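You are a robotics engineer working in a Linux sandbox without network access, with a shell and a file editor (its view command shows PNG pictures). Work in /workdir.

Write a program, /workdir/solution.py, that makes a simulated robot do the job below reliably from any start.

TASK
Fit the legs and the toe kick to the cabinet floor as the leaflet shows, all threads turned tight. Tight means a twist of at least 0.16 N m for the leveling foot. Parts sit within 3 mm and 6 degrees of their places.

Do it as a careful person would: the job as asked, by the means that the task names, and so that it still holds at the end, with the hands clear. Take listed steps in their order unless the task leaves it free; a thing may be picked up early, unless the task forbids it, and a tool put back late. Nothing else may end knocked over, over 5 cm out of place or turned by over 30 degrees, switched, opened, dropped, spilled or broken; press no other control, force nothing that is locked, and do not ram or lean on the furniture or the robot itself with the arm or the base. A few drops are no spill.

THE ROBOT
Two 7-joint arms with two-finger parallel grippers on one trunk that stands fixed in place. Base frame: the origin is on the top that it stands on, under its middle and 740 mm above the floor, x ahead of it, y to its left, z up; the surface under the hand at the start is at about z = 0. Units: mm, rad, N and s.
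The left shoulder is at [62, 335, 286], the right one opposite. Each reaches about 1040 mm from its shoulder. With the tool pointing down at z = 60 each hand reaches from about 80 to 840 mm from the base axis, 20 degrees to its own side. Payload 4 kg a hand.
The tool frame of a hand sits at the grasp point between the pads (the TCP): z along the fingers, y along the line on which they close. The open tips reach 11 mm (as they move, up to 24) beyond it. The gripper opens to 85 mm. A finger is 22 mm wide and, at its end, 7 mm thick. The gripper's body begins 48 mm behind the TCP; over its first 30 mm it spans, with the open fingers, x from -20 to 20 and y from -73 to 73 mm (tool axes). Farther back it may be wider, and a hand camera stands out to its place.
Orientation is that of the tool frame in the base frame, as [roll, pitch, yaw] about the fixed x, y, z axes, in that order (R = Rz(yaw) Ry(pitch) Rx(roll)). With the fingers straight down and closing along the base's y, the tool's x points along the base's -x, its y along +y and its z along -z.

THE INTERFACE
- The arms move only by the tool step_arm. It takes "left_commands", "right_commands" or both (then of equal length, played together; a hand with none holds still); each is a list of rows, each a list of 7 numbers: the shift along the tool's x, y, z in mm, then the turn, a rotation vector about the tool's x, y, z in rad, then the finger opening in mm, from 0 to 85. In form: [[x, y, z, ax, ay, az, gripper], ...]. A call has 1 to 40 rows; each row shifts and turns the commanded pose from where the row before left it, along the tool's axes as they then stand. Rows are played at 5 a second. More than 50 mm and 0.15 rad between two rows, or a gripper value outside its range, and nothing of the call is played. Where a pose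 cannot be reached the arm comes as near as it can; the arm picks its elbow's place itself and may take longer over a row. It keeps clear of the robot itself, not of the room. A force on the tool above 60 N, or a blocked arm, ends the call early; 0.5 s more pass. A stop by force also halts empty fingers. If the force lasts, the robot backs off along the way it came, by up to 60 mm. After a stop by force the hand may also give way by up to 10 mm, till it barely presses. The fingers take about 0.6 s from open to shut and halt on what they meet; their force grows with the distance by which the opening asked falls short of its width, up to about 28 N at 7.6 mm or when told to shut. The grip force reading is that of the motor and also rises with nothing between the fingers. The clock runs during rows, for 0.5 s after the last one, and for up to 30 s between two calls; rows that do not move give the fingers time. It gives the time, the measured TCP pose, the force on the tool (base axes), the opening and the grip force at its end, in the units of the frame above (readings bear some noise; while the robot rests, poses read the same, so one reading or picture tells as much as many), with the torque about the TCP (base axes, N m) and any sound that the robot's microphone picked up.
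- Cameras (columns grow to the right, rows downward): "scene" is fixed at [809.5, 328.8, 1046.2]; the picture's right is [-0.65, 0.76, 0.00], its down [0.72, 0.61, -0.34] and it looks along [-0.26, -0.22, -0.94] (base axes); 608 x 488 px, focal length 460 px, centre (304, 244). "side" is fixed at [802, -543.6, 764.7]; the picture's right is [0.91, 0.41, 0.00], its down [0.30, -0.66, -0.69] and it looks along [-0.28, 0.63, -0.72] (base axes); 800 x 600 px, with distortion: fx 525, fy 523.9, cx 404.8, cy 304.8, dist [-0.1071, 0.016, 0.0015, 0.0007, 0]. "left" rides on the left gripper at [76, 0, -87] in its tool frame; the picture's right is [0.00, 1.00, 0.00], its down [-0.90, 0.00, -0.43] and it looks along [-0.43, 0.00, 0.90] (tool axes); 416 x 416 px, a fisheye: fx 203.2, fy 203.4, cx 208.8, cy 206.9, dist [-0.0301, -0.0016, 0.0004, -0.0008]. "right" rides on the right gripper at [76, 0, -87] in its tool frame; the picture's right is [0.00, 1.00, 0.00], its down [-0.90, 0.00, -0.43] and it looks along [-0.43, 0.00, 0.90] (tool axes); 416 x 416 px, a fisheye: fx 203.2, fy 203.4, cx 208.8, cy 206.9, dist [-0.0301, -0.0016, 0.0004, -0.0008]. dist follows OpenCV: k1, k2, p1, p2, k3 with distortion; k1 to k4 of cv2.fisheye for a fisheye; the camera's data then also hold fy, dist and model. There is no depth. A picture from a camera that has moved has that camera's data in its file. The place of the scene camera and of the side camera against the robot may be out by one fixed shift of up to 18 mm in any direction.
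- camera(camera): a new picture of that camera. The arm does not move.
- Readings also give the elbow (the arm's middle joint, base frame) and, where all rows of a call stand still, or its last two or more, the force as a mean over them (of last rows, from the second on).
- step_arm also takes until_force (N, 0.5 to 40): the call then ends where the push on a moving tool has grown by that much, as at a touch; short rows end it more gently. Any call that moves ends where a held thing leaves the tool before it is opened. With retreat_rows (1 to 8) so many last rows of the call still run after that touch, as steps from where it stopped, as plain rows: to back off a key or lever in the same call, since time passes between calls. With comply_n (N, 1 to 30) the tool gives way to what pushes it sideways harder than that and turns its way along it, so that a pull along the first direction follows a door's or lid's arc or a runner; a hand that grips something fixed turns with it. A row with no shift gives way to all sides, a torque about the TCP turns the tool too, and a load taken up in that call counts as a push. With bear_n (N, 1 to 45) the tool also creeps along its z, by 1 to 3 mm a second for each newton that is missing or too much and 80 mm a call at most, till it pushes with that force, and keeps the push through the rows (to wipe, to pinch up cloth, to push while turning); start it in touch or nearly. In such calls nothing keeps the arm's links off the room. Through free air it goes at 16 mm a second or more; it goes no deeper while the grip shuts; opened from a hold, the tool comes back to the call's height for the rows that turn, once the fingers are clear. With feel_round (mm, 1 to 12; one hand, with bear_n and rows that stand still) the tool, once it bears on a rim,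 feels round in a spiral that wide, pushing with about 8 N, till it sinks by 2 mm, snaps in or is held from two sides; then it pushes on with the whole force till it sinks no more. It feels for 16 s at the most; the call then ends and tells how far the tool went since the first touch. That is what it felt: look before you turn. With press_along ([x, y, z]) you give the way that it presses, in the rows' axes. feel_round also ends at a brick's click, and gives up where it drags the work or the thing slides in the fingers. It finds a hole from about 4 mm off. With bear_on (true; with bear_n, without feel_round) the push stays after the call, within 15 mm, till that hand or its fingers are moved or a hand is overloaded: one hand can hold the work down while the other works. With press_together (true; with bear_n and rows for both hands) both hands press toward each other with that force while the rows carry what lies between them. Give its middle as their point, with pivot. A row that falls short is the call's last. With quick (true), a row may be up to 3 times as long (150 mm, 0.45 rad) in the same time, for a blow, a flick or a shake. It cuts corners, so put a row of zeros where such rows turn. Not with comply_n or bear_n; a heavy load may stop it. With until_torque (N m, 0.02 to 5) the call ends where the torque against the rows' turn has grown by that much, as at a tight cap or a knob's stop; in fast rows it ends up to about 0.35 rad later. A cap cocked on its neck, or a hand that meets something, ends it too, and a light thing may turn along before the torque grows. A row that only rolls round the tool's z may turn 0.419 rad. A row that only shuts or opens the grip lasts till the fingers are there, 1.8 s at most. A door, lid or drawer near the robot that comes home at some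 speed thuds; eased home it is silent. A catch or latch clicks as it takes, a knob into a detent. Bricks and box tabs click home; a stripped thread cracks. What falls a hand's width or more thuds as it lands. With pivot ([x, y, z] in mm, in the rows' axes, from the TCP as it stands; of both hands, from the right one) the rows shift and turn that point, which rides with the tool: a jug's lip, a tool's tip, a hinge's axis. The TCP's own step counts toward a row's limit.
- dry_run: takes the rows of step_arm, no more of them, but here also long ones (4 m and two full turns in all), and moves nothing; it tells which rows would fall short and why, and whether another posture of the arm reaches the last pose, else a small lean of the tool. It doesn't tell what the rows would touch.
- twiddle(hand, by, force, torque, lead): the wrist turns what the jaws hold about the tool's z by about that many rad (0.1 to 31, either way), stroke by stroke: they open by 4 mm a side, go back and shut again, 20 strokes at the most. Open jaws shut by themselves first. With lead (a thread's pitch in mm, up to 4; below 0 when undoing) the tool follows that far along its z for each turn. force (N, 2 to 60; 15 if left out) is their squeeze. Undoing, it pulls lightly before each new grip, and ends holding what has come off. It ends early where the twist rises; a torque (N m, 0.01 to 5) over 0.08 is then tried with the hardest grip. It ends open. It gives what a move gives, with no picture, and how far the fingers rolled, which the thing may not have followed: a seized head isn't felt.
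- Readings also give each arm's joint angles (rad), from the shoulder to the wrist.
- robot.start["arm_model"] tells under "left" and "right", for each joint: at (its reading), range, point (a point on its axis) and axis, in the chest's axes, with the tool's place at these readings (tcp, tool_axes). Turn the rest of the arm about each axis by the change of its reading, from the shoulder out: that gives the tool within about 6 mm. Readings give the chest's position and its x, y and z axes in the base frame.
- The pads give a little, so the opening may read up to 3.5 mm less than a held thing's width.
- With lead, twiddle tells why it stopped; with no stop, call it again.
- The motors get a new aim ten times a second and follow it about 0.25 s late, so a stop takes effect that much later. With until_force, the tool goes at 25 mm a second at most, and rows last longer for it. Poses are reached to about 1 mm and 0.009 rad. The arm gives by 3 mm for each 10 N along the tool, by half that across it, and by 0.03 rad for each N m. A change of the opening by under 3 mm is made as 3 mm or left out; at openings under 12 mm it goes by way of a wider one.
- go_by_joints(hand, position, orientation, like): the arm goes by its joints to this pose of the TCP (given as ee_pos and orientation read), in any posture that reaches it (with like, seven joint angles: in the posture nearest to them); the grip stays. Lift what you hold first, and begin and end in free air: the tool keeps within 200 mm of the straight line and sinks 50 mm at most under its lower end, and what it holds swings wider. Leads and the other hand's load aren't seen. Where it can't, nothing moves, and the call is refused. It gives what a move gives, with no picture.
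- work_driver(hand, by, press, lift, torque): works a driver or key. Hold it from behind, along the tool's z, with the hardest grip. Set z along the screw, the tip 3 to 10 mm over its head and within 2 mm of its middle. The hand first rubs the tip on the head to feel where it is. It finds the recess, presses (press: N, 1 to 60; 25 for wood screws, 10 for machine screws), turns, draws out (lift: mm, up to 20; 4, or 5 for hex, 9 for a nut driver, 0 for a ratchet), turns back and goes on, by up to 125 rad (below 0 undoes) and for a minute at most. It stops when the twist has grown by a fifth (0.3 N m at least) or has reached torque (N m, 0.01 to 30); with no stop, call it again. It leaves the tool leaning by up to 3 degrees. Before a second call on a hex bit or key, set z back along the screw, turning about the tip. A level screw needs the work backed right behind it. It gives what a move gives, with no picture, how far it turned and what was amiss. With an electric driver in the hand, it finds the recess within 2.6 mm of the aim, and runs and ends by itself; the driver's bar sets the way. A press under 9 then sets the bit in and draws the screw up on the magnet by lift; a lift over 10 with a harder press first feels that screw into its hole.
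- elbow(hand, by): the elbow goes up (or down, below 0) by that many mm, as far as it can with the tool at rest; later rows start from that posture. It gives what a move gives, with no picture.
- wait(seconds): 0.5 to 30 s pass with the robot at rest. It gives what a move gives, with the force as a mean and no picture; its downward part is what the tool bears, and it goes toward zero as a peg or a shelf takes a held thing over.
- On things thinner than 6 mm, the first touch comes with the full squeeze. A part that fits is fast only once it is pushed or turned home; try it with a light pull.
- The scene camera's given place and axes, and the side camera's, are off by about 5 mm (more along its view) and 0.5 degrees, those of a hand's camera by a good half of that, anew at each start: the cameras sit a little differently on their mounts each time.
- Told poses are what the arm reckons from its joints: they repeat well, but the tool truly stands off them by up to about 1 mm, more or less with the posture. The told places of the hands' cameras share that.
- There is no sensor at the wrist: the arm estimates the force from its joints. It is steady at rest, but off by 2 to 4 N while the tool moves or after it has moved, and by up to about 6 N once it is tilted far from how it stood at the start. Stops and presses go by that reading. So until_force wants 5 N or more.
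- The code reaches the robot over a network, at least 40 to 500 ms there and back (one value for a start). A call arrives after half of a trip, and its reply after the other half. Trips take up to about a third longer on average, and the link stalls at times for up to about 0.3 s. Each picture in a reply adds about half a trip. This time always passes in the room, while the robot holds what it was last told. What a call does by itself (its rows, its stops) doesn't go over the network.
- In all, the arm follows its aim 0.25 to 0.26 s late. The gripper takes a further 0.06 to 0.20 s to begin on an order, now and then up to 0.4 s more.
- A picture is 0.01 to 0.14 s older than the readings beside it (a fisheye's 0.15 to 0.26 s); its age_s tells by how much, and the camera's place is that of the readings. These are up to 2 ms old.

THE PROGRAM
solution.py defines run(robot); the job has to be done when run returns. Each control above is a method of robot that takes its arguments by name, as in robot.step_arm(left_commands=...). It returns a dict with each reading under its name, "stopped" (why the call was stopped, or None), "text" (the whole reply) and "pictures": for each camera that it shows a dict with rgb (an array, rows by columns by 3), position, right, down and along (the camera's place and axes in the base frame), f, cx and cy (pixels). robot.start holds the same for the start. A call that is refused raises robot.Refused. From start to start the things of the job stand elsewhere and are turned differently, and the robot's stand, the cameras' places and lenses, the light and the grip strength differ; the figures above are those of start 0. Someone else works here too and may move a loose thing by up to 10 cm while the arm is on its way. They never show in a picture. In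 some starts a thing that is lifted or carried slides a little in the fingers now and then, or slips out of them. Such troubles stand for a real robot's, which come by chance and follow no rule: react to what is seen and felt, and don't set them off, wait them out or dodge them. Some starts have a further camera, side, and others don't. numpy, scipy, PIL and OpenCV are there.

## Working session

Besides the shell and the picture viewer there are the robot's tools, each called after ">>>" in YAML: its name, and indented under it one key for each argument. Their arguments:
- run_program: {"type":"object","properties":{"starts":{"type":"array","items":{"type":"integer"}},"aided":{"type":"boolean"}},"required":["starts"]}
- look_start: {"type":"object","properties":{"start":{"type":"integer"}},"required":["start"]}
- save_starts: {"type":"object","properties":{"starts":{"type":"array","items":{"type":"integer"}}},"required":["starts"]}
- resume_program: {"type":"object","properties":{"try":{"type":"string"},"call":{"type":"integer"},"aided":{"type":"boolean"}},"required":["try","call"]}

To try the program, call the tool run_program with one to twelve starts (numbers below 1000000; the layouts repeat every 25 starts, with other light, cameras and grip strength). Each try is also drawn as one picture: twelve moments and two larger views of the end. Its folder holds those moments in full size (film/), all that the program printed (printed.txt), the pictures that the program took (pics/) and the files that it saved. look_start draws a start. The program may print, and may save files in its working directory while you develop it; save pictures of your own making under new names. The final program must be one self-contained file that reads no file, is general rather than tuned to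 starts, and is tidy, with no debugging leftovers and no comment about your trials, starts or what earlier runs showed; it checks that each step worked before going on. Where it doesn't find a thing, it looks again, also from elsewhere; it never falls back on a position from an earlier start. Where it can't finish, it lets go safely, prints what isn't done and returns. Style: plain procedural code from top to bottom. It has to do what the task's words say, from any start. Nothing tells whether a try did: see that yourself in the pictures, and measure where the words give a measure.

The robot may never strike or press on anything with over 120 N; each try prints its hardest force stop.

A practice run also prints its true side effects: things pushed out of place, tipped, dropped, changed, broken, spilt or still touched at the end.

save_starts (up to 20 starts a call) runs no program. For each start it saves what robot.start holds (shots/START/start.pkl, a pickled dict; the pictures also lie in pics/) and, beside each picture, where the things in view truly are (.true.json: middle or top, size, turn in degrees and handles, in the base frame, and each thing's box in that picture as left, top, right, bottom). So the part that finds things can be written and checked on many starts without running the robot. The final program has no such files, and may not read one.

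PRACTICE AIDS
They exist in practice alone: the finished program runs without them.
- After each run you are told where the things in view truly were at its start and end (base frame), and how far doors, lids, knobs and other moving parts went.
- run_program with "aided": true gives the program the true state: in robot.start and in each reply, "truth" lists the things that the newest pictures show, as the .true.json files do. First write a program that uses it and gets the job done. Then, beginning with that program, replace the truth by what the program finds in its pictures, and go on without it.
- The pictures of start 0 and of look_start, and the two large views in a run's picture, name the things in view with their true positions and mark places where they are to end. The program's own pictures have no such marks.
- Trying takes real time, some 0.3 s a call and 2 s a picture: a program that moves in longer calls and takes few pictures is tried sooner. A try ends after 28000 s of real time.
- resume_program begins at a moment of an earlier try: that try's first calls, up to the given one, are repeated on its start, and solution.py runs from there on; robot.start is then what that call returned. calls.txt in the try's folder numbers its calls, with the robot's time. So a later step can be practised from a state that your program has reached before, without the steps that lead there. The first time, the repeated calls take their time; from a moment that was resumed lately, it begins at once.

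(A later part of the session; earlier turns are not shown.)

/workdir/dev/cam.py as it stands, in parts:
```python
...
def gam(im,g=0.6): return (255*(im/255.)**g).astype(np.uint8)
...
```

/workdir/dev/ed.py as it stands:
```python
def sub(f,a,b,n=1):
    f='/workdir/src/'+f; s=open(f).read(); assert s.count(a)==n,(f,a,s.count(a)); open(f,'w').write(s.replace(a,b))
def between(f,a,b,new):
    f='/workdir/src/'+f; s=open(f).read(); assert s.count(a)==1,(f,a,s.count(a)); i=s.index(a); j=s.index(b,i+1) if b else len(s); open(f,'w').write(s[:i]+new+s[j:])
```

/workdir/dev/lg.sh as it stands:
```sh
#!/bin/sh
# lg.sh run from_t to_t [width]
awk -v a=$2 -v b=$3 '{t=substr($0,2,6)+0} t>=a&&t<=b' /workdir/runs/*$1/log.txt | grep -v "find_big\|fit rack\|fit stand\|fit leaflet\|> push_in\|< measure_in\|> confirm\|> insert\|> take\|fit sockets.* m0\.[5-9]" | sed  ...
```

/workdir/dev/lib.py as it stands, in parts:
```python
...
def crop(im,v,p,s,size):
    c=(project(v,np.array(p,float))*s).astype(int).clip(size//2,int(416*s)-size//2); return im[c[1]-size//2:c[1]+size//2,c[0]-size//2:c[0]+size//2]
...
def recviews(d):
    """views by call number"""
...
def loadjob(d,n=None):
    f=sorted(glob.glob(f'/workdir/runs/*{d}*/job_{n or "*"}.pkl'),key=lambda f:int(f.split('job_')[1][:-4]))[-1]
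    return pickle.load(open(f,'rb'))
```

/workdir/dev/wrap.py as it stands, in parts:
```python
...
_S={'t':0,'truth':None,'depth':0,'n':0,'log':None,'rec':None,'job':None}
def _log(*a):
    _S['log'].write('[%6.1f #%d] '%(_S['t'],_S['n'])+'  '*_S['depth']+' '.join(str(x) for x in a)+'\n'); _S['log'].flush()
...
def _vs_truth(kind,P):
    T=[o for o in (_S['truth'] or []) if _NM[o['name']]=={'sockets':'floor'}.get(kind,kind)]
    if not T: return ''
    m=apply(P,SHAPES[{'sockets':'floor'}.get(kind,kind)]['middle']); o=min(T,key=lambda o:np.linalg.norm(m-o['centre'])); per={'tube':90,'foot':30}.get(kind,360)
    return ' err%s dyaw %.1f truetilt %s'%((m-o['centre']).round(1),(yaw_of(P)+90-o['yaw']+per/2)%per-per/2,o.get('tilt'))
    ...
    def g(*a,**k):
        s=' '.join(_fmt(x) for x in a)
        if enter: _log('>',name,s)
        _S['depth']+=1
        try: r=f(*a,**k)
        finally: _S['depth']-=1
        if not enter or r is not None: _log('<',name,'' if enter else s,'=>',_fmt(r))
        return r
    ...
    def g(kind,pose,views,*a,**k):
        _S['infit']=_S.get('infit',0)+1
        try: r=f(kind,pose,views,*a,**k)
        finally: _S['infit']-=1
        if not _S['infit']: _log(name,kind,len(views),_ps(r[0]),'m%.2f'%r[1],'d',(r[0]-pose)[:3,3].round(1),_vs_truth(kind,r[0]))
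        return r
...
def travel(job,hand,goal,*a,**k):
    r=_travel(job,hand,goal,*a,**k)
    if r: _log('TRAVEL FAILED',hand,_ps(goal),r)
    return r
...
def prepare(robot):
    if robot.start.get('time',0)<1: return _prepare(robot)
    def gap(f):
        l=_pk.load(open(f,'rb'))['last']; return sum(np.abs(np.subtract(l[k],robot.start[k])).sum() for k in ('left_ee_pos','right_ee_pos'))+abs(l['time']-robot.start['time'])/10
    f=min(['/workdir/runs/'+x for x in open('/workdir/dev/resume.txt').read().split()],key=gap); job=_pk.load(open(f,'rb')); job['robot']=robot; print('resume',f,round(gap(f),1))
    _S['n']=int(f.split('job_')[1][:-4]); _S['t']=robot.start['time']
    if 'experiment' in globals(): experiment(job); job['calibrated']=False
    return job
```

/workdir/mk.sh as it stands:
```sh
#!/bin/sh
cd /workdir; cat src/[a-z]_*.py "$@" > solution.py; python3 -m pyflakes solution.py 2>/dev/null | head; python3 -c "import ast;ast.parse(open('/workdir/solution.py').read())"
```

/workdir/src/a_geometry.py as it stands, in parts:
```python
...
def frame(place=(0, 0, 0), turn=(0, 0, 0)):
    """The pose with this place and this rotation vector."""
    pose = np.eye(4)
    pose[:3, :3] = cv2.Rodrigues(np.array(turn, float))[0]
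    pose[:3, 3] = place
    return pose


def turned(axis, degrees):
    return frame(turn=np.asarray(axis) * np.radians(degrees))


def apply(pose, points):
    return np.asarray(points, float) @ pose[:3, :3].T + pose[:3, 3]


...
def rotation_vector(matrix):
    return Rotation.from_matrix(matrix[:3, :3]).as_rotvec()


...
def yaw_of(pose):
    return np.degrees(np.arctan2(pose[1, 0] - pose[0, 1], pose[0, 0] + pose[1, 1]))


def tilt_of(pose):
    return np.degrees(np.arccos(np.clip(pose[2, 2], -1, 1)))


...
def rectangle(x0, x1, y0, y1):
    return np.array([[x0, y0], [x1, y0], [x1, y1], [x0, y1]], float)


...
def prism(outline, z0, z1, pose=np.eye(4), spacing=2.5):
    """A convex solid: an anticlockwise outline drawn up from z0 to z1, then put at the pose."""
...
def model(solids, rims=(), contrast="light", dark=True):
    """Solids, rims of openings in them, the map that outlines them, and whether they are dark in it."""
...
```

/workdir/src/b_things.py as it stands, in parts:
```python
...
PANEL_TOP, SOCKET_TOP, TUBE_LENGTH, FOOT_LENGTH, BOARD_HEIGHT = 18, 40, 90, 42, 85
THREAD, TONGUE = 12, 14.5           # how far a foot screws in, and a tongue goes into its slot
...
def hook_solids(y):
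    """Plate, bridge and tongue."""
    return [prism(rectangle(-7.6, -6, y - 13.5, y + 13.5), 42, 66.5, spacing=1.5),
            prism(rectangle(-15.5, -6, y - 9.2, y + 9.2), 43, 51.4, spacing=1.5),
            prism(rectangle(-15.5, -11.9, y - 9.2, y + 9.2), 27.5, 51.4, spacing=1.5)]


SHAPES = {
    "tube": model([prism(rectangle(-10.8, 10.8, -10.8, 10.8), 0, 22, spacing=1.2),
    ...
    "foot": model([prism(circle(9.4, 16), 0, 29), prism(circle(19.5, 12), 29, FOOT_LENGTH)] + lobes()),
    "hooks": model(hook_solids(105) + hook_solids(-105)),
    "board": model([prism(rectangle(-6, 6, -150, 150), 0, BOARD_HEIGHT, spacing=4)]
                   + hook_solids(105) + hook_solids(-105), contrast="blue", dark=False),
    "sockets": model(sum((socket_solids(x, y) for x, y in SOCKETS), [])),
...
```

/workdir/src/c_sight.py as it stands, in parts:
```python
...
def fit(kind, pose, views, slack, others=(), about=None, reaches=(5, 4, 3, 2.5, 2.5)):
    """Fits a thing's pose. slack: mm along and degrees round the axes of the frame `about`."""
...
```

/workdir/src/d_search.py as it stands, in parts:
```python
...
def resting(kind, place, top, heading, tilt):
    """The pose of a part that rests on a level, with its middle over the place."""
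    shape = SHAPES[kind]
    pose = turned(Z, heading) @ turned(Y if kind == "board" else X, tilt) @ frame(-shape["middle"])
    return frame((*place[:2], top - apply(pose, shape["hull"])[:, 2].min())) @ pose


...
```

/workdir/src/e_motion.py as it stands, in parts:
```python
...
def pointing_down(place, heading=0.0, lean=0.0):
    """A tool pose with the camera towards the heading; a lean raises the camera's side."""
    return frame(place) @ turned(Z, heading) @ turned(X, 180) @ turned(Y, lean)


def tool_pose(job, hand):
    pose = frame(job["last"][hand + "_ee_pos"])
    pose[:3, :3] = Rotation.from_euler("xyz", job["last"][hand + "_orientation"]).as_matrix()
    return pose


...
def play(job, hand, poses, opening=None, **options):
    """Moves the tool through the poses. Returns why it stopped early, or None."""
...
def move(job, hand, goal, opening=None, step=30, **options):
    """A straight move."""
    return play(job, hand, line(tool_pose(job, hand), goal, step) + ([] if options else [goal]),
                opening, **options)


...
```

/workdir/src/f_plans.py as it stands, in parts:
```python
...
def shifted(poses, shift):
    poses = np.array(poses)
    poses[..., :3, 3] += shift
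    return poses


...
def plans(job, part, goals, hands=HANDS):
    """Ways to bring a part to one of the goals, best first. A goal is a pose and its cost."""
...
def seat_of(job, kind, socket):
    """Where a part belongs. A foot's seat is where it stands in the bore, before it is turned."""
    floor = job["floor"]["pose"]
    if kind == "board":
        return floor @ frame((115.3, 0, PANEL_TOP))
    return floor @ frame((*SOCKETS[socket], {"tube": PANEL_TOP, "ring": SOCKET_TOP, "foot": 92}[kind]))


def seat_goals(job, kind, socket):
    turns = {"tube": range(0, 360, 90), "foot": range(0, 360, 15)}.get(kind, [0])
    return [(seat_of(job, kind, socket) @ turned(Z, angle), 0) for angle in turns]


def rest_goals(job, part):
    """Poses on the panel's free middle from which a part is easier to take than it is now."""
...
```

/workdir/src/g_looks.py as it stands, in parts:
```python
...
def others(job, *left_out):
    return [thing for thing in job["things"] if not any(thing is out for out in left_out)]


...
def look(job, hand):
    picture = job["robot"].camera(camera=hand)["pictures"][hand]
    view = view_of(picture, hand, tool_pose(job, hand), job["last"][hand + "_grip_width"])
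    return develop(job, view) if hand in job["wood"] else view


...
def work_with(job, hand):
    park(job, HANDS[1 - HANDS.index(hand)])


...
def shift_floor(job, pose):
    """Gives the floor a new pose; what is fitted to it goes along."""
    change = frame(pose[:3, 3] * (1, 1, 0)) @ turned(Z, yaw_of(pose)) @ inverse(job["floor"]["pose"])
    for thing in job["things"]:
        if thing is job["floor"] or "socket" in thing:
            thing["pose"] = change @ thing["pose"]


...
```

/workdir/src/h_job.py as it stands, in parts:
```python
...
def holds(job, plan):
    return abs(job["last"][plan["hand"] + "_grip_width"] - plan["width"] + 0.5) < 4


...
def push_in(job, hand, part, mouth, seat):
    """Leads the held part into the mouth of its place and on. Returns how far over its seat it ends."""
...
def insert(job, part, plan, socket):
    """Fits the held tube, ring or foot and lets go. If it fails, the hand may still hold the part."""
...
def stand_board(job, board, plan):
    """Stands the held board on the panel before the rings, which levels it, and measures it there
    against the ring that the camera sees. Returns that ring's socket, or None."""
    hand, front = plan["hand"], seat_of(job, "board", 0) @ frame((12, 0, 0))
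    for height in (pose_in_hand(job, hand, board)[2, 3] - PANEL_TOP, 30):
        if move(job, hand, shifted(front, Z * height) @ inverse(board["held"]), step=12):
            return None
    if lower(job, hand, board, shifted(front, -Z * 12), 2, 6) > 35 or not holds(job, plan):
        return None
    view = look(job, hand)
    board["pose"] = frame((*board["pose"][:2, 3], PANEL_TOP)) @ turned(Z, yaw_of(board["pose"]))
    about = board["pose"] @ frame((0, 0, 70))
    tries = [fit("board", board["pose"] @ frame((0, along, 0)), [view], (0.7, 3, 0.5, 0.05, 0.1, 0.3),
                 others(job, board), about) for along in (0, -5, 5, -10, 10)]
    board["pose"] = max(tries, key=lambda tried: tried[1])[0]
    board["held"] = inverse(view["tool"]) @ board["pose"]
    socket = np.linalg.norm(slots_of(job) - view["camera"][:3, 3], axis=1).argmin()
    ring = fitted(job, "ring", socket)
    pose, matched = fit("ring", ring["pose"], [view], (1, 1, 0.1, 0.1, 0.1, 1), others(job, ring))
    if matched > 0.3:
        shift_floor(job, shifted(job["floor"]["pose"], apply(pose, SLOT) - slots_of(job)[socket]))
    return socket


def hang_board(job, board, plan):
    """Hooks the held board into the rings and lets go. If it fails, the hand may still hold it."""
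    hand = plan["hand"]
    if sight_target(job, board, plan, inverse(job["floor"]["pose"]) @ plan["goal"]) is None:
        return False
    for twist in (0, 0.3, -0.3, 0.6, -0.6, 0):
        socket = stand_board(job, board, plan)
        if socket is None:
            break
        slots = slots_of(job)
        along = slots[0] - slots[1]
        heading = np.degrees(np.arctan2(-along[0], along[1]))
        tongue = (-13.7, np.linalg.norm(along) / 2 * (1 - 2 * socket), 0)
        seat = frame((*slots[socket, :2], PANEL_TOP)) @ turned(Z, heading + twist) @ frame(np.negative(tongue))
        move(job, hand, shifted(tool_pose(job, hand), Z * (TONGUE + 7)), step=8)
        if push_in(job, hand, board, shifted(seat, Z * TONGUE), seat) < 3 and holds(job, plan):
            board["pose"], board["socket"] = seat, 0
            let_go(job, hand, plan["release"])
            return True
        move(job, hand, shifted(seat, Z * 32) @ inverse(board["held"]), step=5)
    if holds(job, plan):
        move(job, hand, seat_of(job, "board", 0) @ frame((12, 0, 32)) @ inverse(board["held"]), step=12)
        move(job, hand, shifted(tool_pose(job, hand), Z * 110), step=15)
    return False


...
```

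```bash
cd /workdir; dev/lg.sh 019_start27 1015 2000 190 | head -60
```

```text
[1015.8 #372] * left {} p [589.2 11.2 225.5] F [-0.5 1.2 -2.5] w 12.0 dt1.5
[1018.4 #373] * left {} p [589.3 12.1 120. ] F [-1.5 0. 0. ] w 12.0 dt2.6
[1022.8 #374] * left {'until_force': 6} p [589.9 12.6 89.3] F [-0.7 0.7 -2.4] w 12.0 dt4.4 row 19: TOUCH
[1022.8 #374] lower 2 6 => 11.00
[1022.8 #375] fit board 1 (590.0 13.4 18.2|y0.3 t0.0) m0.68 d [0.1 0.5 0.2] err[0.2 0.4 -0.3] dyaw 0.3 tt 0
[1022.8 #375] fit board 1 (590.0 8.1 18.0|y0.4 t0.0) m0.48 d [0.1 0.1 0. ] err[0.2 -5. -0.5] dyaw 0.4 tt 0
[1022.8 #375] fit board 1 (589.9 17.0 18.1|y0.4 t0.0) m0.53 d [0.1 -0.9 0.1] err[0.2 4. -0.4] dyaw 0.4 tt 0
[1022.8 #375] fit board 1 (590.0 1.1 18.1|y0.5 t0.0) m0.64 d [0.1 -1.9 0.1] err[0.2 -11.9 -0.4] dyaw 0.5 tt 0
[1022.8 #375] fit board 1 (589.8 22.1 18.1|y0.5 t0.0) m0.47 d [0. -0.8 0.1] err[0.1 9.1 -0.4] dyaw 0.5 tt 0
[1022.8 #375] fit ring 1 (534.0 -92.3 39.8|y-0.1 t0.2) m0.68 d [-1.1 1.1 0. ] err[-0.5 -0.3 -0.2] dyaw -0.1 tt 0
[1024.3 #376] * left {} p [589.5 12.2 110.6] F [0.5 0.5 -3.9] w 12.0 dt1.5
[1025.3 #377] * left {} p [577.2 12.4 109.1] F [1.5 -1. -3.1] w 12.0 dt1.0
[1026.2 #378] * left {} p [576.4 11.5 108.1] F [1.6 -0.6 -2.5] w 12.0 dt0.9
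[1027.2 #379] * left {} p [577.4 12.2 108.4] F [1.1 -0.5 -2.9] w 12.0 dt1.0
[1029.1 #380] * left {'until_force': 6} p [576.3 11.9 94.6] F [-0.4 0.2 -1.7] w 12.0 dt1.9
[1029.1 #380] lower 2 6 => 0.03
[1030.5 #381] * left {'until_force': 8} p [577.1 11.7 90.2] F [-0.8 0.6 2.7] w 12.0 dt1.4
[1030.5 #381] lower 2 8 => 3.13
[1030.5 #381] < push_in => 1.13
[1032.0 #382] * left {} p [576.8 11.6 90.3] F [-0.1 -0.1 -0.6] w 36.3 dt1.5
[1033.8 #383] * left {} p [576.7 12. 146.9] F [-0.2 -0.3 -2.2] w 36.3 dt1.8
[1033.8 #383] < hang_board => True
[1035.1 #385] * left {} p [576.4 12. 180.3] F [-0.1 0.1 -2.8] w 36.3 dt1.3
[1037.2 #386] * go_by_joints left {} p [555. 147.6 181.2] F [1.6 -1.8 -1.3] w 36.3 dt2.1
[1037.2 #387] fit board 2 (578.1 10.9 18.3|y0.3 t1.2) m0.70 d [0.5 -1.8 0.3] err[1.1 -0.7 -1.2] dyaw 0.3 tt 2
[1037.2 #387] < confirm => True
```

```bash
cd /workdir; ls runs/019_start27/film | head -20; python3 -c "
import cv2; im=cv2.imread('runs/019_start27/film.png'); print(im.shape); cv2.imwrite('/tmp/b.png',im[600:1000,60:1200])"; cd dev; python3 - <<'EOF'
from lib import *
V=recviews('019_')
for n,v in V.items():
    print(n,[o for o in v['truth'] if 'board' in o['name'] or 'ring' in o['name']])
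EOF
```

```text
00_1007s.png
01_1007s.png
02_1007s.png
03_1007s.png
04_1007s.png
05_1007s.png
06_1037s.png
07_1037s.png
08_1037s.png
09_1037s.png
10_1037s.png
11_1037s.png
(1000, 1280, 3)
4 [{'name': 'toe kick ring', 'centre': [542.0, -92.0, 50.0], 'size': [41.0, 56.0, 20.0], 'yaw': 90.0, 'tilt': 0, 'foot_top_z': [40.0, 60.0]}, {'name': 'toe kick ring', 'centre': [540.0, 118.0, 50.0], 'size': [41.0, 56.0, 20.0], 'yaw': 91.0, 'tilt': 0, 'foot_top_z': [40.0, 60.0]}, {'name': 'toe kick board', 'centre': [573.0, 43.0, 198.0], 'size': [300.0, 22.0, 85.0], 'yaw': 91.0, 'tilt': 1, 'foot_top_z': [154.0, 242.0]}]
8 [{'name': 'toe kick ring', 'centre': [542.0, -92.0, 50.0], 'size': [41.0, 56.0, 20.0], 'yaw': 90.0, 'tilt': 0, 'foot_top_z': [40.0, 60.0]}, {'name': 'toe kick ring', 'centre': [540.0, 118.0, 50.0], 'size': [41.0, 56.0, 20.0], 'yaw': 91.0, 'tilt': 0, 'foot_top_z': [40.0, 60.0]}, {'name': 'toe kick board', 'centre': [585.0, 13.0, 61.0], 'size': [300.0, 22.0, 85.0], 'yaw': 90.0, 'tilt': 0, 'foot_top_z': [18.0, 103.0]}]
17 [{'name': 'toe kick ring', 'centre': [542.0, -93.0, 51.0], 'size': [41.0, 56.0, 20.0], 'yaw': 90.0, 'tilt': 2, 'foot_top_z': [40.0, 62.0]}, {'name': 'toe kick ring', 'centre': [540.0, 117.0, 50.0], 'size': [41.0, 56.0, 20.0], 'yaw': 90.0, 'tilt': 0, 'foot_top_z': [40.0, 60.0]}, {'name': 'toe kick board', 'centre': [573.0, 12.0, 62.0], 'size': [300.0, 22.0, 85.0], 'yaw': 90.0, 'tilt': 2, 'foot_top_z': [18.0, 105.0]}]
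20 [{'name': 'toe kick ring', 'centre': [542.0, -93.0, 51.0], 'size': [41.0, 56.0, 20.0], 'yaw': 90.0, 'tilt': 2, 'foot_top_z': [40.0, 62.0]}, {'name': 'toe kick ring', 'centre': [540.0, 117.0, 50.0], 'size': [41.0, 56.0, 20.0], 'yaw': 90.0, 'tilt': 0, 'foot_top_z': [40.0, 60.0]}, {'name': 'toe kick board', 'centre': [573.0, 12.0, 62.0], 'size': [300.0, 22.0, 85.0], 'yaw': 90.0, 'tilt': 2, 'foot_top_z': [18.0, 105.0]}]
```

View /tmp/b.png

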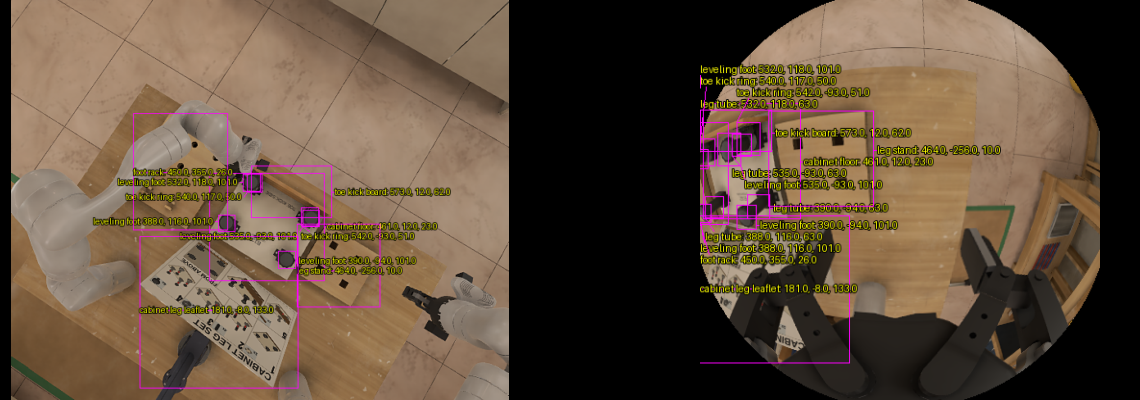

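```bash
cd /workdir/dev; cat > /tmp/e.py <<'EOF'
import sys; sys.path.insert(0,'/workdir/dev')
from ed import *
sub('b_things.py','''    "hooks": model(hook_solids(105) + hook_solids(-105)),
    "board": model([prism(rectangle(-6, 6, -150, 150), 0, BOARD_HEIGHT, spacing=4)]
                   + hook_solids(105) + hook_solids(-105), contrast="blue", dark=False),''','''    "slab": model([SLAB]),
    "hooks": model(hook_solids(105) + hook_solids(-105), contrast="woody"),
    "board": model([SLAB] + hook_solids(105) + hook_solids(-105), contrast="blue", dark=False),''')
sub('b_things.py','SHAPES = {','SLAB = prism(rectangle(-6, 6, -150, 150), 0, BOARD_HEIGHT, spacing=4)\nSHAPES = {')
between('h_job.py','''    board["pose"] = frame((*board''','''    board["held"] = inverse(view''','''    level = frame((*board["pose"][:2, 3], PANEL_TOP)) @ turned(Z, yaw_of(board["pose"]))
    level = fit("board", level, [view], (0.7, 0.01, 0.5, 0.05, 0.1, 0.3), others(job, board),
                level @ frame((0, 0, 70)))[0]
    tries = [fit("hooks", level @ frame((0, along, 0)), [view], (0.01, 3, 0.01, 0.01, 0.01, 0.01),
                 others(job, board) + [{"kind": "slab", "pose": level}], level)
             for along in (0, -5, 5, -10, 10)]
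    board["pose"] = tries[np.argmax([matched for _, matched in tries] + 0.1 * np.eye(len(tries))[0])][0]
''')
EOF
python3 /tmp/e.py; sed -i "s/{'sockets':'floor'}/{'sockets':'floor','hooks':'board'}/g" wrap.py; cat > x3.py <<'EOF'
def _tr(job,hand,tag):
    look(job,hand); _log('TRUTH',tag,[(o['name'][-5:],o['centre'],o['tilt'],o['foot_top_z']) for o in _S['truth'] if 'kick' in o['name']])
_lg=let_go
def let_go(job,hand,opening):
    _tr(job,hand,'in'); T=tool_pose(job,hand)
    play(job,hand,[T]*8,bear_n=14); _tr(job,hand,'pressed')
    for dx in (0.8,-0.8,0):
        T2=shifted(tool_pose(job,hand),(T[0,3]+dx-tool_pose(job,hand)[0,3],0,0))
        play(job,hand,[T2]*8,bear_n=10); _tr(job,hand,dx)
    _lg(job,hand,opening); _tr(job,hand,'released')
def experiment(job):
    board,plan=job['dev']; hand=plan['hand']; _S['verbose']=True
    shift_floor(job,job['floor']['pose'])
    for t in job['things']: t['pose']=frame(t['pose'][:3,3],rotation_vector(t['pose']))
    board['held']=inverse(plan['grip'])
    r=hang_board(job,board,plan); _S['verbose']=False
    B=seat_of(job,'board',0)
    for h,s in (('left',1),('right',-1)):
        work_with(job,h)
        G=pointing_down(apply(B,(-8,s*105,42)),s*90,-25)@frame((0,0,-120))
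        travel(job,h,G,85); _tr(job,h,h)
    raise SystemExit
EOF
cd ..; ./mk.sh dev/wrap.py dev/x3.py
```

```text
(no output)
```

>>> resume_program:
  try: "017_start27"
  call: 367
  aided: true

```text
start 27: the program ran to its end; ended at 1065 s after 34 calls; force stops 0; side effects: none; picture: runs/020_start27/film.png
truly, at the start (base frame, mm): cabinet floor middle [462.0, 11.0, 23.0], turned 91.0 degrees; leg tube middle [211.0, -316.0, 45.0], turned -72.0 degrees; leg tube middle [617.0, -249.0, 45.0], turned -176.0 degrees; leg tube middle [420.0, -302.0, 49.0], turned 90.0 degrees; leg tube middle [354.0, -396.0, 45.0], turned 11.0 degrees; toe kick ring middle [547.0, 440.0, 44.0], turned 90.0 degrees; toe kick ring middle [462.0, 440.0, 44.0], turned 90.0 degrees; toe kick board middle [335.0, 345.0, 77.0], turned 90.0 degrees; leveling foot middle [233.0, 347.0, 21.0], turned 81.0 degrees; leveling foot middle [482.0, 526.0, 21.0], turned -3.0 degrees; leveling foot middle [583.0, 568.0, 21.0], turned -86.0 degrees; leveling foot middle [465.0, 355.0, 27.0], turned 90.0 degrees; cabinet leg leaflet middle [181.0, -8.0, 133.0], turned 86.0 degrees; foot rack middle [450.0, 355.0, 26.0], turned 90.0 degrees; leg stand middle [464.0, -256.0, 10.0], turned 90.0 degrees
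truly, at the end (base frame, mm): cabinet floor middle [461.0, 12.0, 23.0], turned 91.0 degrees; leg tube middle [390.0, -94.0, 63.0], turned -89.0 degrees; leg tube middle [533.0, 117.0, 63.0], turned -88.0 degrees; leg tube middle [388.0, 116.0, 63.0], turned -180.0 degrees; leg tube middle [534.0, -93.0, 63.0], turned 1.0 degrees; toe kick ring middle [542.0, -93.0, 50.0], turned 90.0 degrees; toe kick ring middle [541.0, 117.0, 50.0], turned 90.0 degrees; toe kick board middle [572.0, 12.0, 62.0], turned 90.0 degrees; leveling foot middle [388.0, 116.0, 101.0], turned 31.0 degrees; leveling foot middle [390.0, -94.0, 101.0], turned -71.0 degrees; leveling foot middle [534.0, -93.0, 101.0], turned -104.0 degrees; leveling foot middle [533.0, 117.0, 101.0], turned 78.0 degrees; leg stand middle [464.0, -256.0, 10.0], turned 90.0 degrees; foot rack middle [450.0, 355.0, 26.0], turned 90.0 degrees; cabinet leg leaflet middle [181.0, -8.0, 133.0], turned 86.0 degrees
resume /workdir/runs/017_start27/job_367.pkl 0.6
time 1065.0 calls 401 cpu 1
```

```bash
cd /workdir; dev/lg.sh 020_start27 1022 2000 230 | grep -v "{} p" | head -40; cd dev; python3 - <<'EOF'
from lib import *
job=loadjob('020_'); V=recviews('020_'); vs=list(V.values())[-2:]; B=seat_of(job,'board',0)
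ims=[crop(cv2.resize(gam(v['rgb'][...,::-1],0.6),None,fx=5,fy=5,interpolation=cv2.INTER_CUBIC),v,apply(B,(-8,s*105,42)),5,500) for v,s in zip(vs,(1,-1))]
cv2.imwrite('/tmp/b.png',np.hstack(ims))
EOF
```

```text
[1022.8 #374] * left {'until_force': 6} p [590.1 12.1 89.4] F [-1.2 0.6 -1.7] w 12.0 dt4.4 row 20: TOUCH
[1022.8 #374] lower 2 6 => 11.10
[1022.8 #375] fit board 1 (590.4 12.4 18.0|y0.3 t0.0) m0.74 d [0. 0. 0.] err[0.6 0.4 -0.5] dyaw 0.3 tt 0
[1022.8 #375] fit hooks 1 (590.4 12.9 18.0|y0.3 t0.0) m0.08 d [-0. 0.5 0. ] err[0.6 0.9 -0.5] dyaw 0.3 tt 0
[1022.8 #375] fit hooks 1 (590.4 8.5 18.0|y0.3 t0.0) m0.01 d [-0. 1.2 0. ] err[0.7 -3.5 -0.5] dyaw 0.3 tt 0
[1022.8 #375] fit hooks 1 (590.4 17.2 18.0|y0.3 t0.0) m0.01 d [0. -0.2 -0. ] err[0.6 5.2 -0.5] dyaw 0.3 tt 0
[1022.8 #375] fit hooks 1 (590.4 0.7 18.0|y0.3 t0.0) m0.16 d [0. -1.7 -0. ] err[0.7 -11.4 -0.5] dyaw 0.3 tt 0
[1022.8 #375] fit hooks 1 (590.3 22.0 18.0|y0.3 t0.0) m0.01 d [0. -0.4 -0. ] err[0.6 10. -0.5] dyaw 0.3 tt 0
[1022.8 #375] fit ring 1 (534.1 -92.4 39.8|y-0.0 t0.2) m0.67 d [-1. 0.9 0. ] err[-0.4 -0.4 -0.2] dyaw -0.0 tt 0
[1028.5 #379] * left {'until_force': 6} p [576.6 11.2 94.3] F [0.7 0.8 -2.2] w 12.0 dt2.1
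[1028.5 #379] lower 2 6 => -0.59
[1029.9 #380] * left {'until_force': 8} p [577. 11.1 90.2] F [-0.8 0.4 3. ] w 12.0 dt1.4
[1029.9 #380] lower 2 8 => 2.81
[1029.9 #380] < push_in => 0.81
[1029.9 #381] TRUTH in [(' ring', [543.0, -93.0, 51.0], 2, [40.0, 62.0]), (' ring', [540.0, 117.0, 50.0], 0, [40.0, 60.0]), ('board', [573.0, 12.0, 62.0], 0, [18.0, 105.0])]
[1032.1 #382] * left {'bear_n': 14} p [578.1 11.2 90. ] F [-3.1 2.4 12.6] w 12.0 dt2.2
[1032.1 #383] TRUTH pressed [(' ring', [543.0, -93.0, 52.0], 6, [40.0, 65.0]), (' ring', [541.0, 117.0, 50.0], 0, [40.0, 60.0]), ('board', [573.0, 12.0, 61.0], 0, [18.0, 105.0])]
[1034.3 #384] * left {'bear_n': 10} p [578. 11.2 90. ] F [-1.5 1.3 8.3] w 12.0 dt2.2
[1034.3 #385] TRUTH 0.8 [(' ring', [543.0, -93.0, 52.0], 6, [40.0, 65.0]), (' ring', [541.0, 117.0, 50.0], 0, [40.0, 60.0]), ('board', [573.0, 12.0, 62.0], 0, [18.0, 105.0])]
[1036.6 #386] * left {'bear_n': 10} p [577.1 11. 90.1] F [0.1 0.7 7.1] w 12.0 dt2.3
[1036.6 #387] TRUTH -0.8 [(' ring', [543.0, -93.0, 52.0], 4, [40.0, 63.0]), (' ring', [541.0, 117.0, 50.0], 0, [40.0, 60.0]), ('board', [573.0, 12.0, 62.0], 0, [18.0, 105.0])]
[1038.8 #388] * left {'bear_n': 10} p [577. 11. 90.1] F [0.1 0.6 7.1] w 12.0 dt2.2
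[1038.8 #389] TRUTH 0 [(' ring', [543.0, -93.0, 52.0], 4, [40.0, 63.0]), (' ring', [541.0, 117.0, 50.0], 0, [40.0, 60.0]), ('board', [573.0, 12.0, 62.0], 0, [18.0, 105.0])]
[1042.2 #392] TRUTH released [(' ring', [542.0, -93.0, 50.0], 1, [40.0, 61.0]), (' ring', [541.0, 117.0, 50.0], 0, [40.0, 60.0]), ('board', [572.0, 12.0, 62.0], 1, [18.0, 105.0])]
[1042.2 #392] < hang_board => True
[1052.3 #396] TRUTH left [(' ring', [542.0, -93.0, 50.0], 1, [40.0, 61.0]), (' ring', [541.0, 117.0, 50.0], 0, [40.0, 60.0]), ('board', [572.0, 12.0, 62.0], 1, [18.0, 105.0])]
[1065.0 #401] TRUTH right [(' ring', [542.0, -93.0, 50.0], 1, [40.0, 61.0]), (' ring', [541.0, 117.0, 50.0], 0, [40.0, 60.0]), ('board', [572.0, 12.0, 62.0], 1, [18.0, 105.0])]
```

View /tmp/b.png

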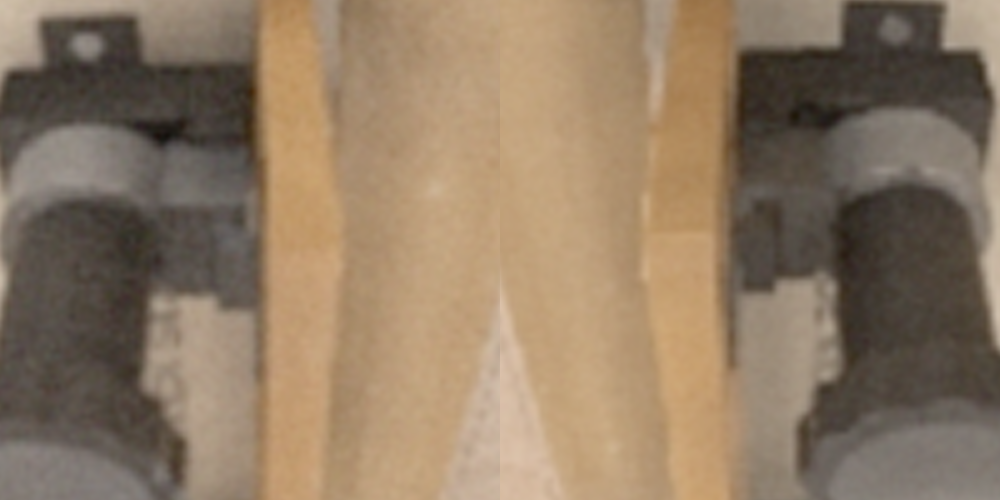

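```bash
cd /workdir/dev; cat > /tmp/e.py <<'EOF'
import sys; sys.path.insert(0,'/workdir/dev')
from ed import *
sub('b_things.py','hook_solids(-105), contrast="woody"),','hook_solids(-105), contrast="bright"),')
sub('h_job.py','''        if push_in(job, hand, board, shifted(seat, Z * TONGUE), seat) < 3 and holds(job, plan):
''','''        drawn_out = seat @ frame((1.5, 0, 0))       # so that the hooks' plates pass the lugs
        if push_in(job, hand, board, shifted(seat @ frame((0.2, 0, 0)), Z * TONGUE), drawn_out) < 3:
            move(job, hand, shifted(tool_pose(job, hand), (seat - board["pose"])[:3, 3] * (1, 1, 0)))
''')
EOF
python3 /tmp/e.py; cat > x3.py <<'EOF'
def _tr(job,hand,tag):
    look(job,hand); _log('TRUTH',tag,[(o['name'][-5:],o['centre'],o['tilt'],o['foot_top_z']) for o in _S['truth'] if 'kick' in o['name']])
_lg=let_go
def let_go(job,hand,opening):
    _tr(job,hand,'in')
    _lg(job,hand,opening); _tr(job,hand,'released')
def experiment(job):
    board,plan=job['dev']; hand=plan['hand']; _S['verbose']=True
    shift_floor(job,job['floor']['pose'])
    for t in job['things']: t['pose']=frame(t['pose'][:3,3],rotation_vector(t['pose']))
    board['held']=inverse(plan['grip'])
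    r=hang_board(job,board,plan); _S['verbose']=False
    raise SystemExit
EOF
cd ..; ./mk.sh dev/wrap.py dev/x3.py
```

```text
(no output)
```

>>> resume_program:
  try: "017_start27"
  call: 367
  aided: true

```text
start 27: the program ran to its end; ended at 1034 s after 18 calls; force stops 0; side effects: none; picture: runs/021_start27/film.png
truly, at the start (base frame, mm): cabinet floor middle [462.0, 11.0, 23.0], turned 91.0 degrees; leg tube middle [211.0, -316.0, 45.0], turned -72.0 degrees; leg tube middle [617.0, -249.0, 45.0], turned -176.0 degrees; leg tube middle [420.0, -302.0, 49.0], turned 90.0 degrees; leg tube middle [354.0, -396.0, 45.0], turned 11.0 degrees; toe kick ring middle [547.0, 440.0, 44.0], turned 90.0 degrees; toe kick ring middle [462.0, 440.0, 44.0], turned 90.0 degrees; toe kick board middle [335.0, 345.0, 77.0], turned 90.0 degrees; leveling foot middle [233.0, 347.0, 21.0], turned 81.0 degrees; leveling foot middle [482.0, 526.0, 21.0], turned -3.0 degrees; leveling foot middle [583.0, 568.0, 21.0], turned -86.0 degrees; leveling foot middle [465.0, 355.0, 27.0], turned 90.0 degrees; cabinet leg leaflet middle [181.0, -8.0, 133.0], turned 86.0 degrees; foot rack middle [450.0, 355.0, 26.0], turned 90.0 degrees; leg stand middle [464.0, -256.0, 10.0], turned 90.0 degrees
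truly, at the end (base frame, mm): cabinet floor middle [461.0, 12.0, 23.0], turned 91.0 degrees; leg tube middle [390.0, -94.0, 63.0], turned -89.0 degrees; leg tube middle [532.0, 118.0, 63.0], turned -88.0 degrees; leg tube middle [388.0, 116.0, 63.0], turned -180.0 degrees; leg tube middle [535.0, -93.0, 63.0], turned 0.0 degrees; toe kick ring middle [542.0, -92.0, 50.0], turned 90.0 degrees; toe kick ring middle [541.0, 118.0, 50.0], turned 91.0 degrees; toe kick board middle [572.0, 13.0, 61.0], turned 90.0 degrees; leveling foot middle [388.0, 116.0, 101.0], turned 31.0 degrees; leveling foot middle [390.0, -94.0, 101.0], turned -71.0 degrees; leveling foot middle [535.0, -93.0, 101.0], turned -105.0 degrees; leveling foot middle [532.0, 118.0, 101.0], turned 78.0 degrees; leg stand middle [464.0, -256.0, 10.0], turned 90.0 degrees; foot rack middle [450.0, 355.0, 26.0], turned 90.0 degrees; cabinet leg leaflet middle [181.0, -8.0, 133.0], turned 86.0 degrees
resume /workdir/runs/017_start27/job_367.pkl 0.6
time 1034.1 calls 385 cpu 1
```

```bash
cd /workdir; dev/lg.sh 021_start27 1022 2000 200 | tail -22
```

```text
[1022.6 #374] lower 2 6 => 14.90
[1022.6 #375] fit board 1 (590.0 12.0 17.9|y0.5 t0.0) m0.59 d [0.3 0. -0.1] err[0.3 -0.1 -0.6] dyaw 0.5 tt 0
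[1022.6 #375] fit hooks 1 (590.0 12.6 17.9|y0.5 t0.0) m0.33 d [-0. 0.6 0. ] err[0.3 0.5 -0.6] dyaw 0.5 tt 0
[1022.6 #375] fit hooks 1 (590.1 7.1 17.9|y0.5 t0.0) m0.08 d [-0. 0.1 0. ] err[0.3 -5. -0.6] dyaw 0.5 tt 0
[1022.6 #375] fit hooks 1 (590.0 17.3 17.9|y0.5 t0.0) m0.08 d [-0. 0.3 0. ] err[0.3 5.3 -0.6] dyaw 0.5 tt 0
[1022.6 #375] fit hooks 1 (590.1 2.5 17.9|y0.5 t0.0) m0.06 d [-0. 0.5 0. ] err[0.4 -9.5 -0.6] dyaw 0.5 tt 0
[1022.6 #375] fit hooks 1 (589.9 23.1 17.9|y0.5 t0.0) m0.01 d [-0. 1.1 0. ] err[0.2 11. -0.6] dyaw 0.5 tt 0
[1022.6 #375] fit ring 1 (534.2 -91.9 39.8|y-0.1 t0.2) m0.70 d [-0.7 1.2 0. ] err[-0.4 0. -0.2] dyaw -0.1 tt 0
[1024.4 #376] * left {} p [589.8 11.1 115.1] F [0. 0.5 -4.4] w 12.0 dt1.8
[1025.3 #377] * left {} p [576.5 12.5 112.4] F [0.9 -0.5 -2.5] w 12.0 dt0.9
[1026.2 #378] * left {} p [576.8 11.9 112.9] F [0.1 -0.3 -2.6] w 12.0 dt0.9
[1028.4 #379] * left {'until_force': 6} p [576.7 11.9 98.7] F [0.3 0.6 -2.1] w 12.0 dt2.2
[1028.4 #379] lower 2 6 => -0.14
[1029.7 #380] * left {'until_force': 8} p [577.7 12.6 93.3] F [-1.4 0.5 1.8] w 12.0 dt1.3
[1029.7 #380] lower 2 8 => 1.96
[1029.7 #380] < push_in => -0.04
[1030.7 #381] * left {} p [577.5 12.6 93.3] F [0.2 1.7 2.9] w 12.0 dt1.0
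[1030.7 #382] TRUTH in [(' ring', [543.0, -92.0, 50.0], 0, [40.0, 60.0]), (' ring', [541.0, 118.0, 50.0], 0, [40.0, 60.0]), ('board', [573.0, 13.0, 61.0], 0, [18.0, 103.0])]
[1032.3 #383] * left {} p [577.5 13. 93.2] F [-0.7 0.5 -0.3] w 36.3 dt1.6
[1034.1 #384] * left {} p [576.7 11.9 151.3] F [0.1 0.2 -1.9] w 36.3 dt1.8
[1034.1 #385] TRUTH released [(' ring', [542.0, -92.0, 50.0], 0, [40.0, 60.0]), (' ring', [541.0, 118.0, 50.0], 0, [40.0, 60.0]), ('board', [572.0, 13.0, 61.0], 0, [18.0, 103.0])]
[1034.1 #385] < hang_board => True
```

```bash
cd /workdir/dev; cat > t13.py <<'EOF'
from lib import *
job=loadjob('017_start26',193)
p=[t for t in job['things'] if t['kind']=='tube' and 'socket' not in t and abs(t['pose'][1,3])<50][0]
print([(t['kind'],t.get('socket')) for t in job['things'] if t['kind']=='tube'])
def lean(P): return round(180-tilt_of(P))
for hd in range(0,360,30):
    p['pose']=resting('tube',job['floor']['pose'][:3,3],18,hd,90); t=time.time(); out=[]
    for name,goals in [('up',[g for g in rest_goals(job,p) if tilt_of(g[0])<5])]+[(s,seat_goals(job,'tube',s)) for s in (1,3)]:
        l=next(plans(job,p,goals),None)
        out.append((name,l and (l['hand'],round(float(l['cost']),1),lean(p['pose']@l['grip']),lean(l['goal']@l['grip']))))
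    print(hd,'top towards',p['pose'][:2,2].round(1),out,round(time.time()-t,1))
EOF
python3 t13.py
```

```text
[('tube', 2), ('tube', 0), ('tube', None), ('tube', None)]
0 top towards [ 0. -1.] [('up', ('right', 6.6, 45, 45)), (1, ('right', 6.7, 45, 45)), (3, ('right', 6.8, 45, 45))] 0.9
30 top towards [ 0.5 -0.9] [('up', ('right', 6.0, 60, 30)), (1, ('right', 6.0, 60, 30)), (3, ('right', 6.0, 60, 30))] 0.5
60 top towards [ 0.9 -0.5] [('up', ('right', 7.6, 45, 45)), (1, ('right', 7.7, 45, 45)), (3, ('right', 7.6, 45, 45))] 0.6
90 top towards [ 1. -0.] [('up', None), (1, None), (3, None)] 0.2
120 top towards [0.9 0.5] [('up', None), (1, None), (3, None)] 0.4
150 top towards [0.5 0.9] [('up', None), (1, None), (3, None)] 0.8
180 top towards [0. 1.] [('up', None), (1, None), (3, None)] 0.8
210 top towards [-0.5  0.9] [('up', None), (1, None), (3, None)] 0.9
240 top towards [-0.9  0.5] [('up', None), (1, None), (3, None)] 0.8
270 top towards [-1.  0.] [('up', None), (1, None), (3, None)] 0.7
300 top towards [-0.9 -0.5] [('up', ('left', 7.7, 45, 45)), (1, None), (3, None)] 0.9
330 top towards [-0.5 -0.9] [('up', ('left', 7.4, 45, 45)), (1, None), (3, None)] 1.0
```

```bash
cd /workdir; ls; wc -l src/*; cat mk.sh; cat dev/resume.txt
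```

```text
dev
lst.py
m_scene.png
mk.sh
pics
runs
shots
solution.py
src
start0
v.png
v2.png
v3.png
  146 src/a_geometry.py
   99 src/b_things.py
  187 src/c_sight.py
  206 src/d_search.py
  113 src/e_motion.py
  180 src/f_plans.py
  187 src/g_looks.py
  388 src/h_job.py
 1506 total
#!/bin/sh
cd /workdir; cat src/[a-z]_*.py "$@" > solution.py; python3 -m pyflakes solution.py 2>/dev/null | head; python3 -c "import ast;ast.parse(open('/workdir/solution.py').read())"
017_start27/job_367.pkl
017_start30/job_431.pkl
017_start31/job_372.pkl
```

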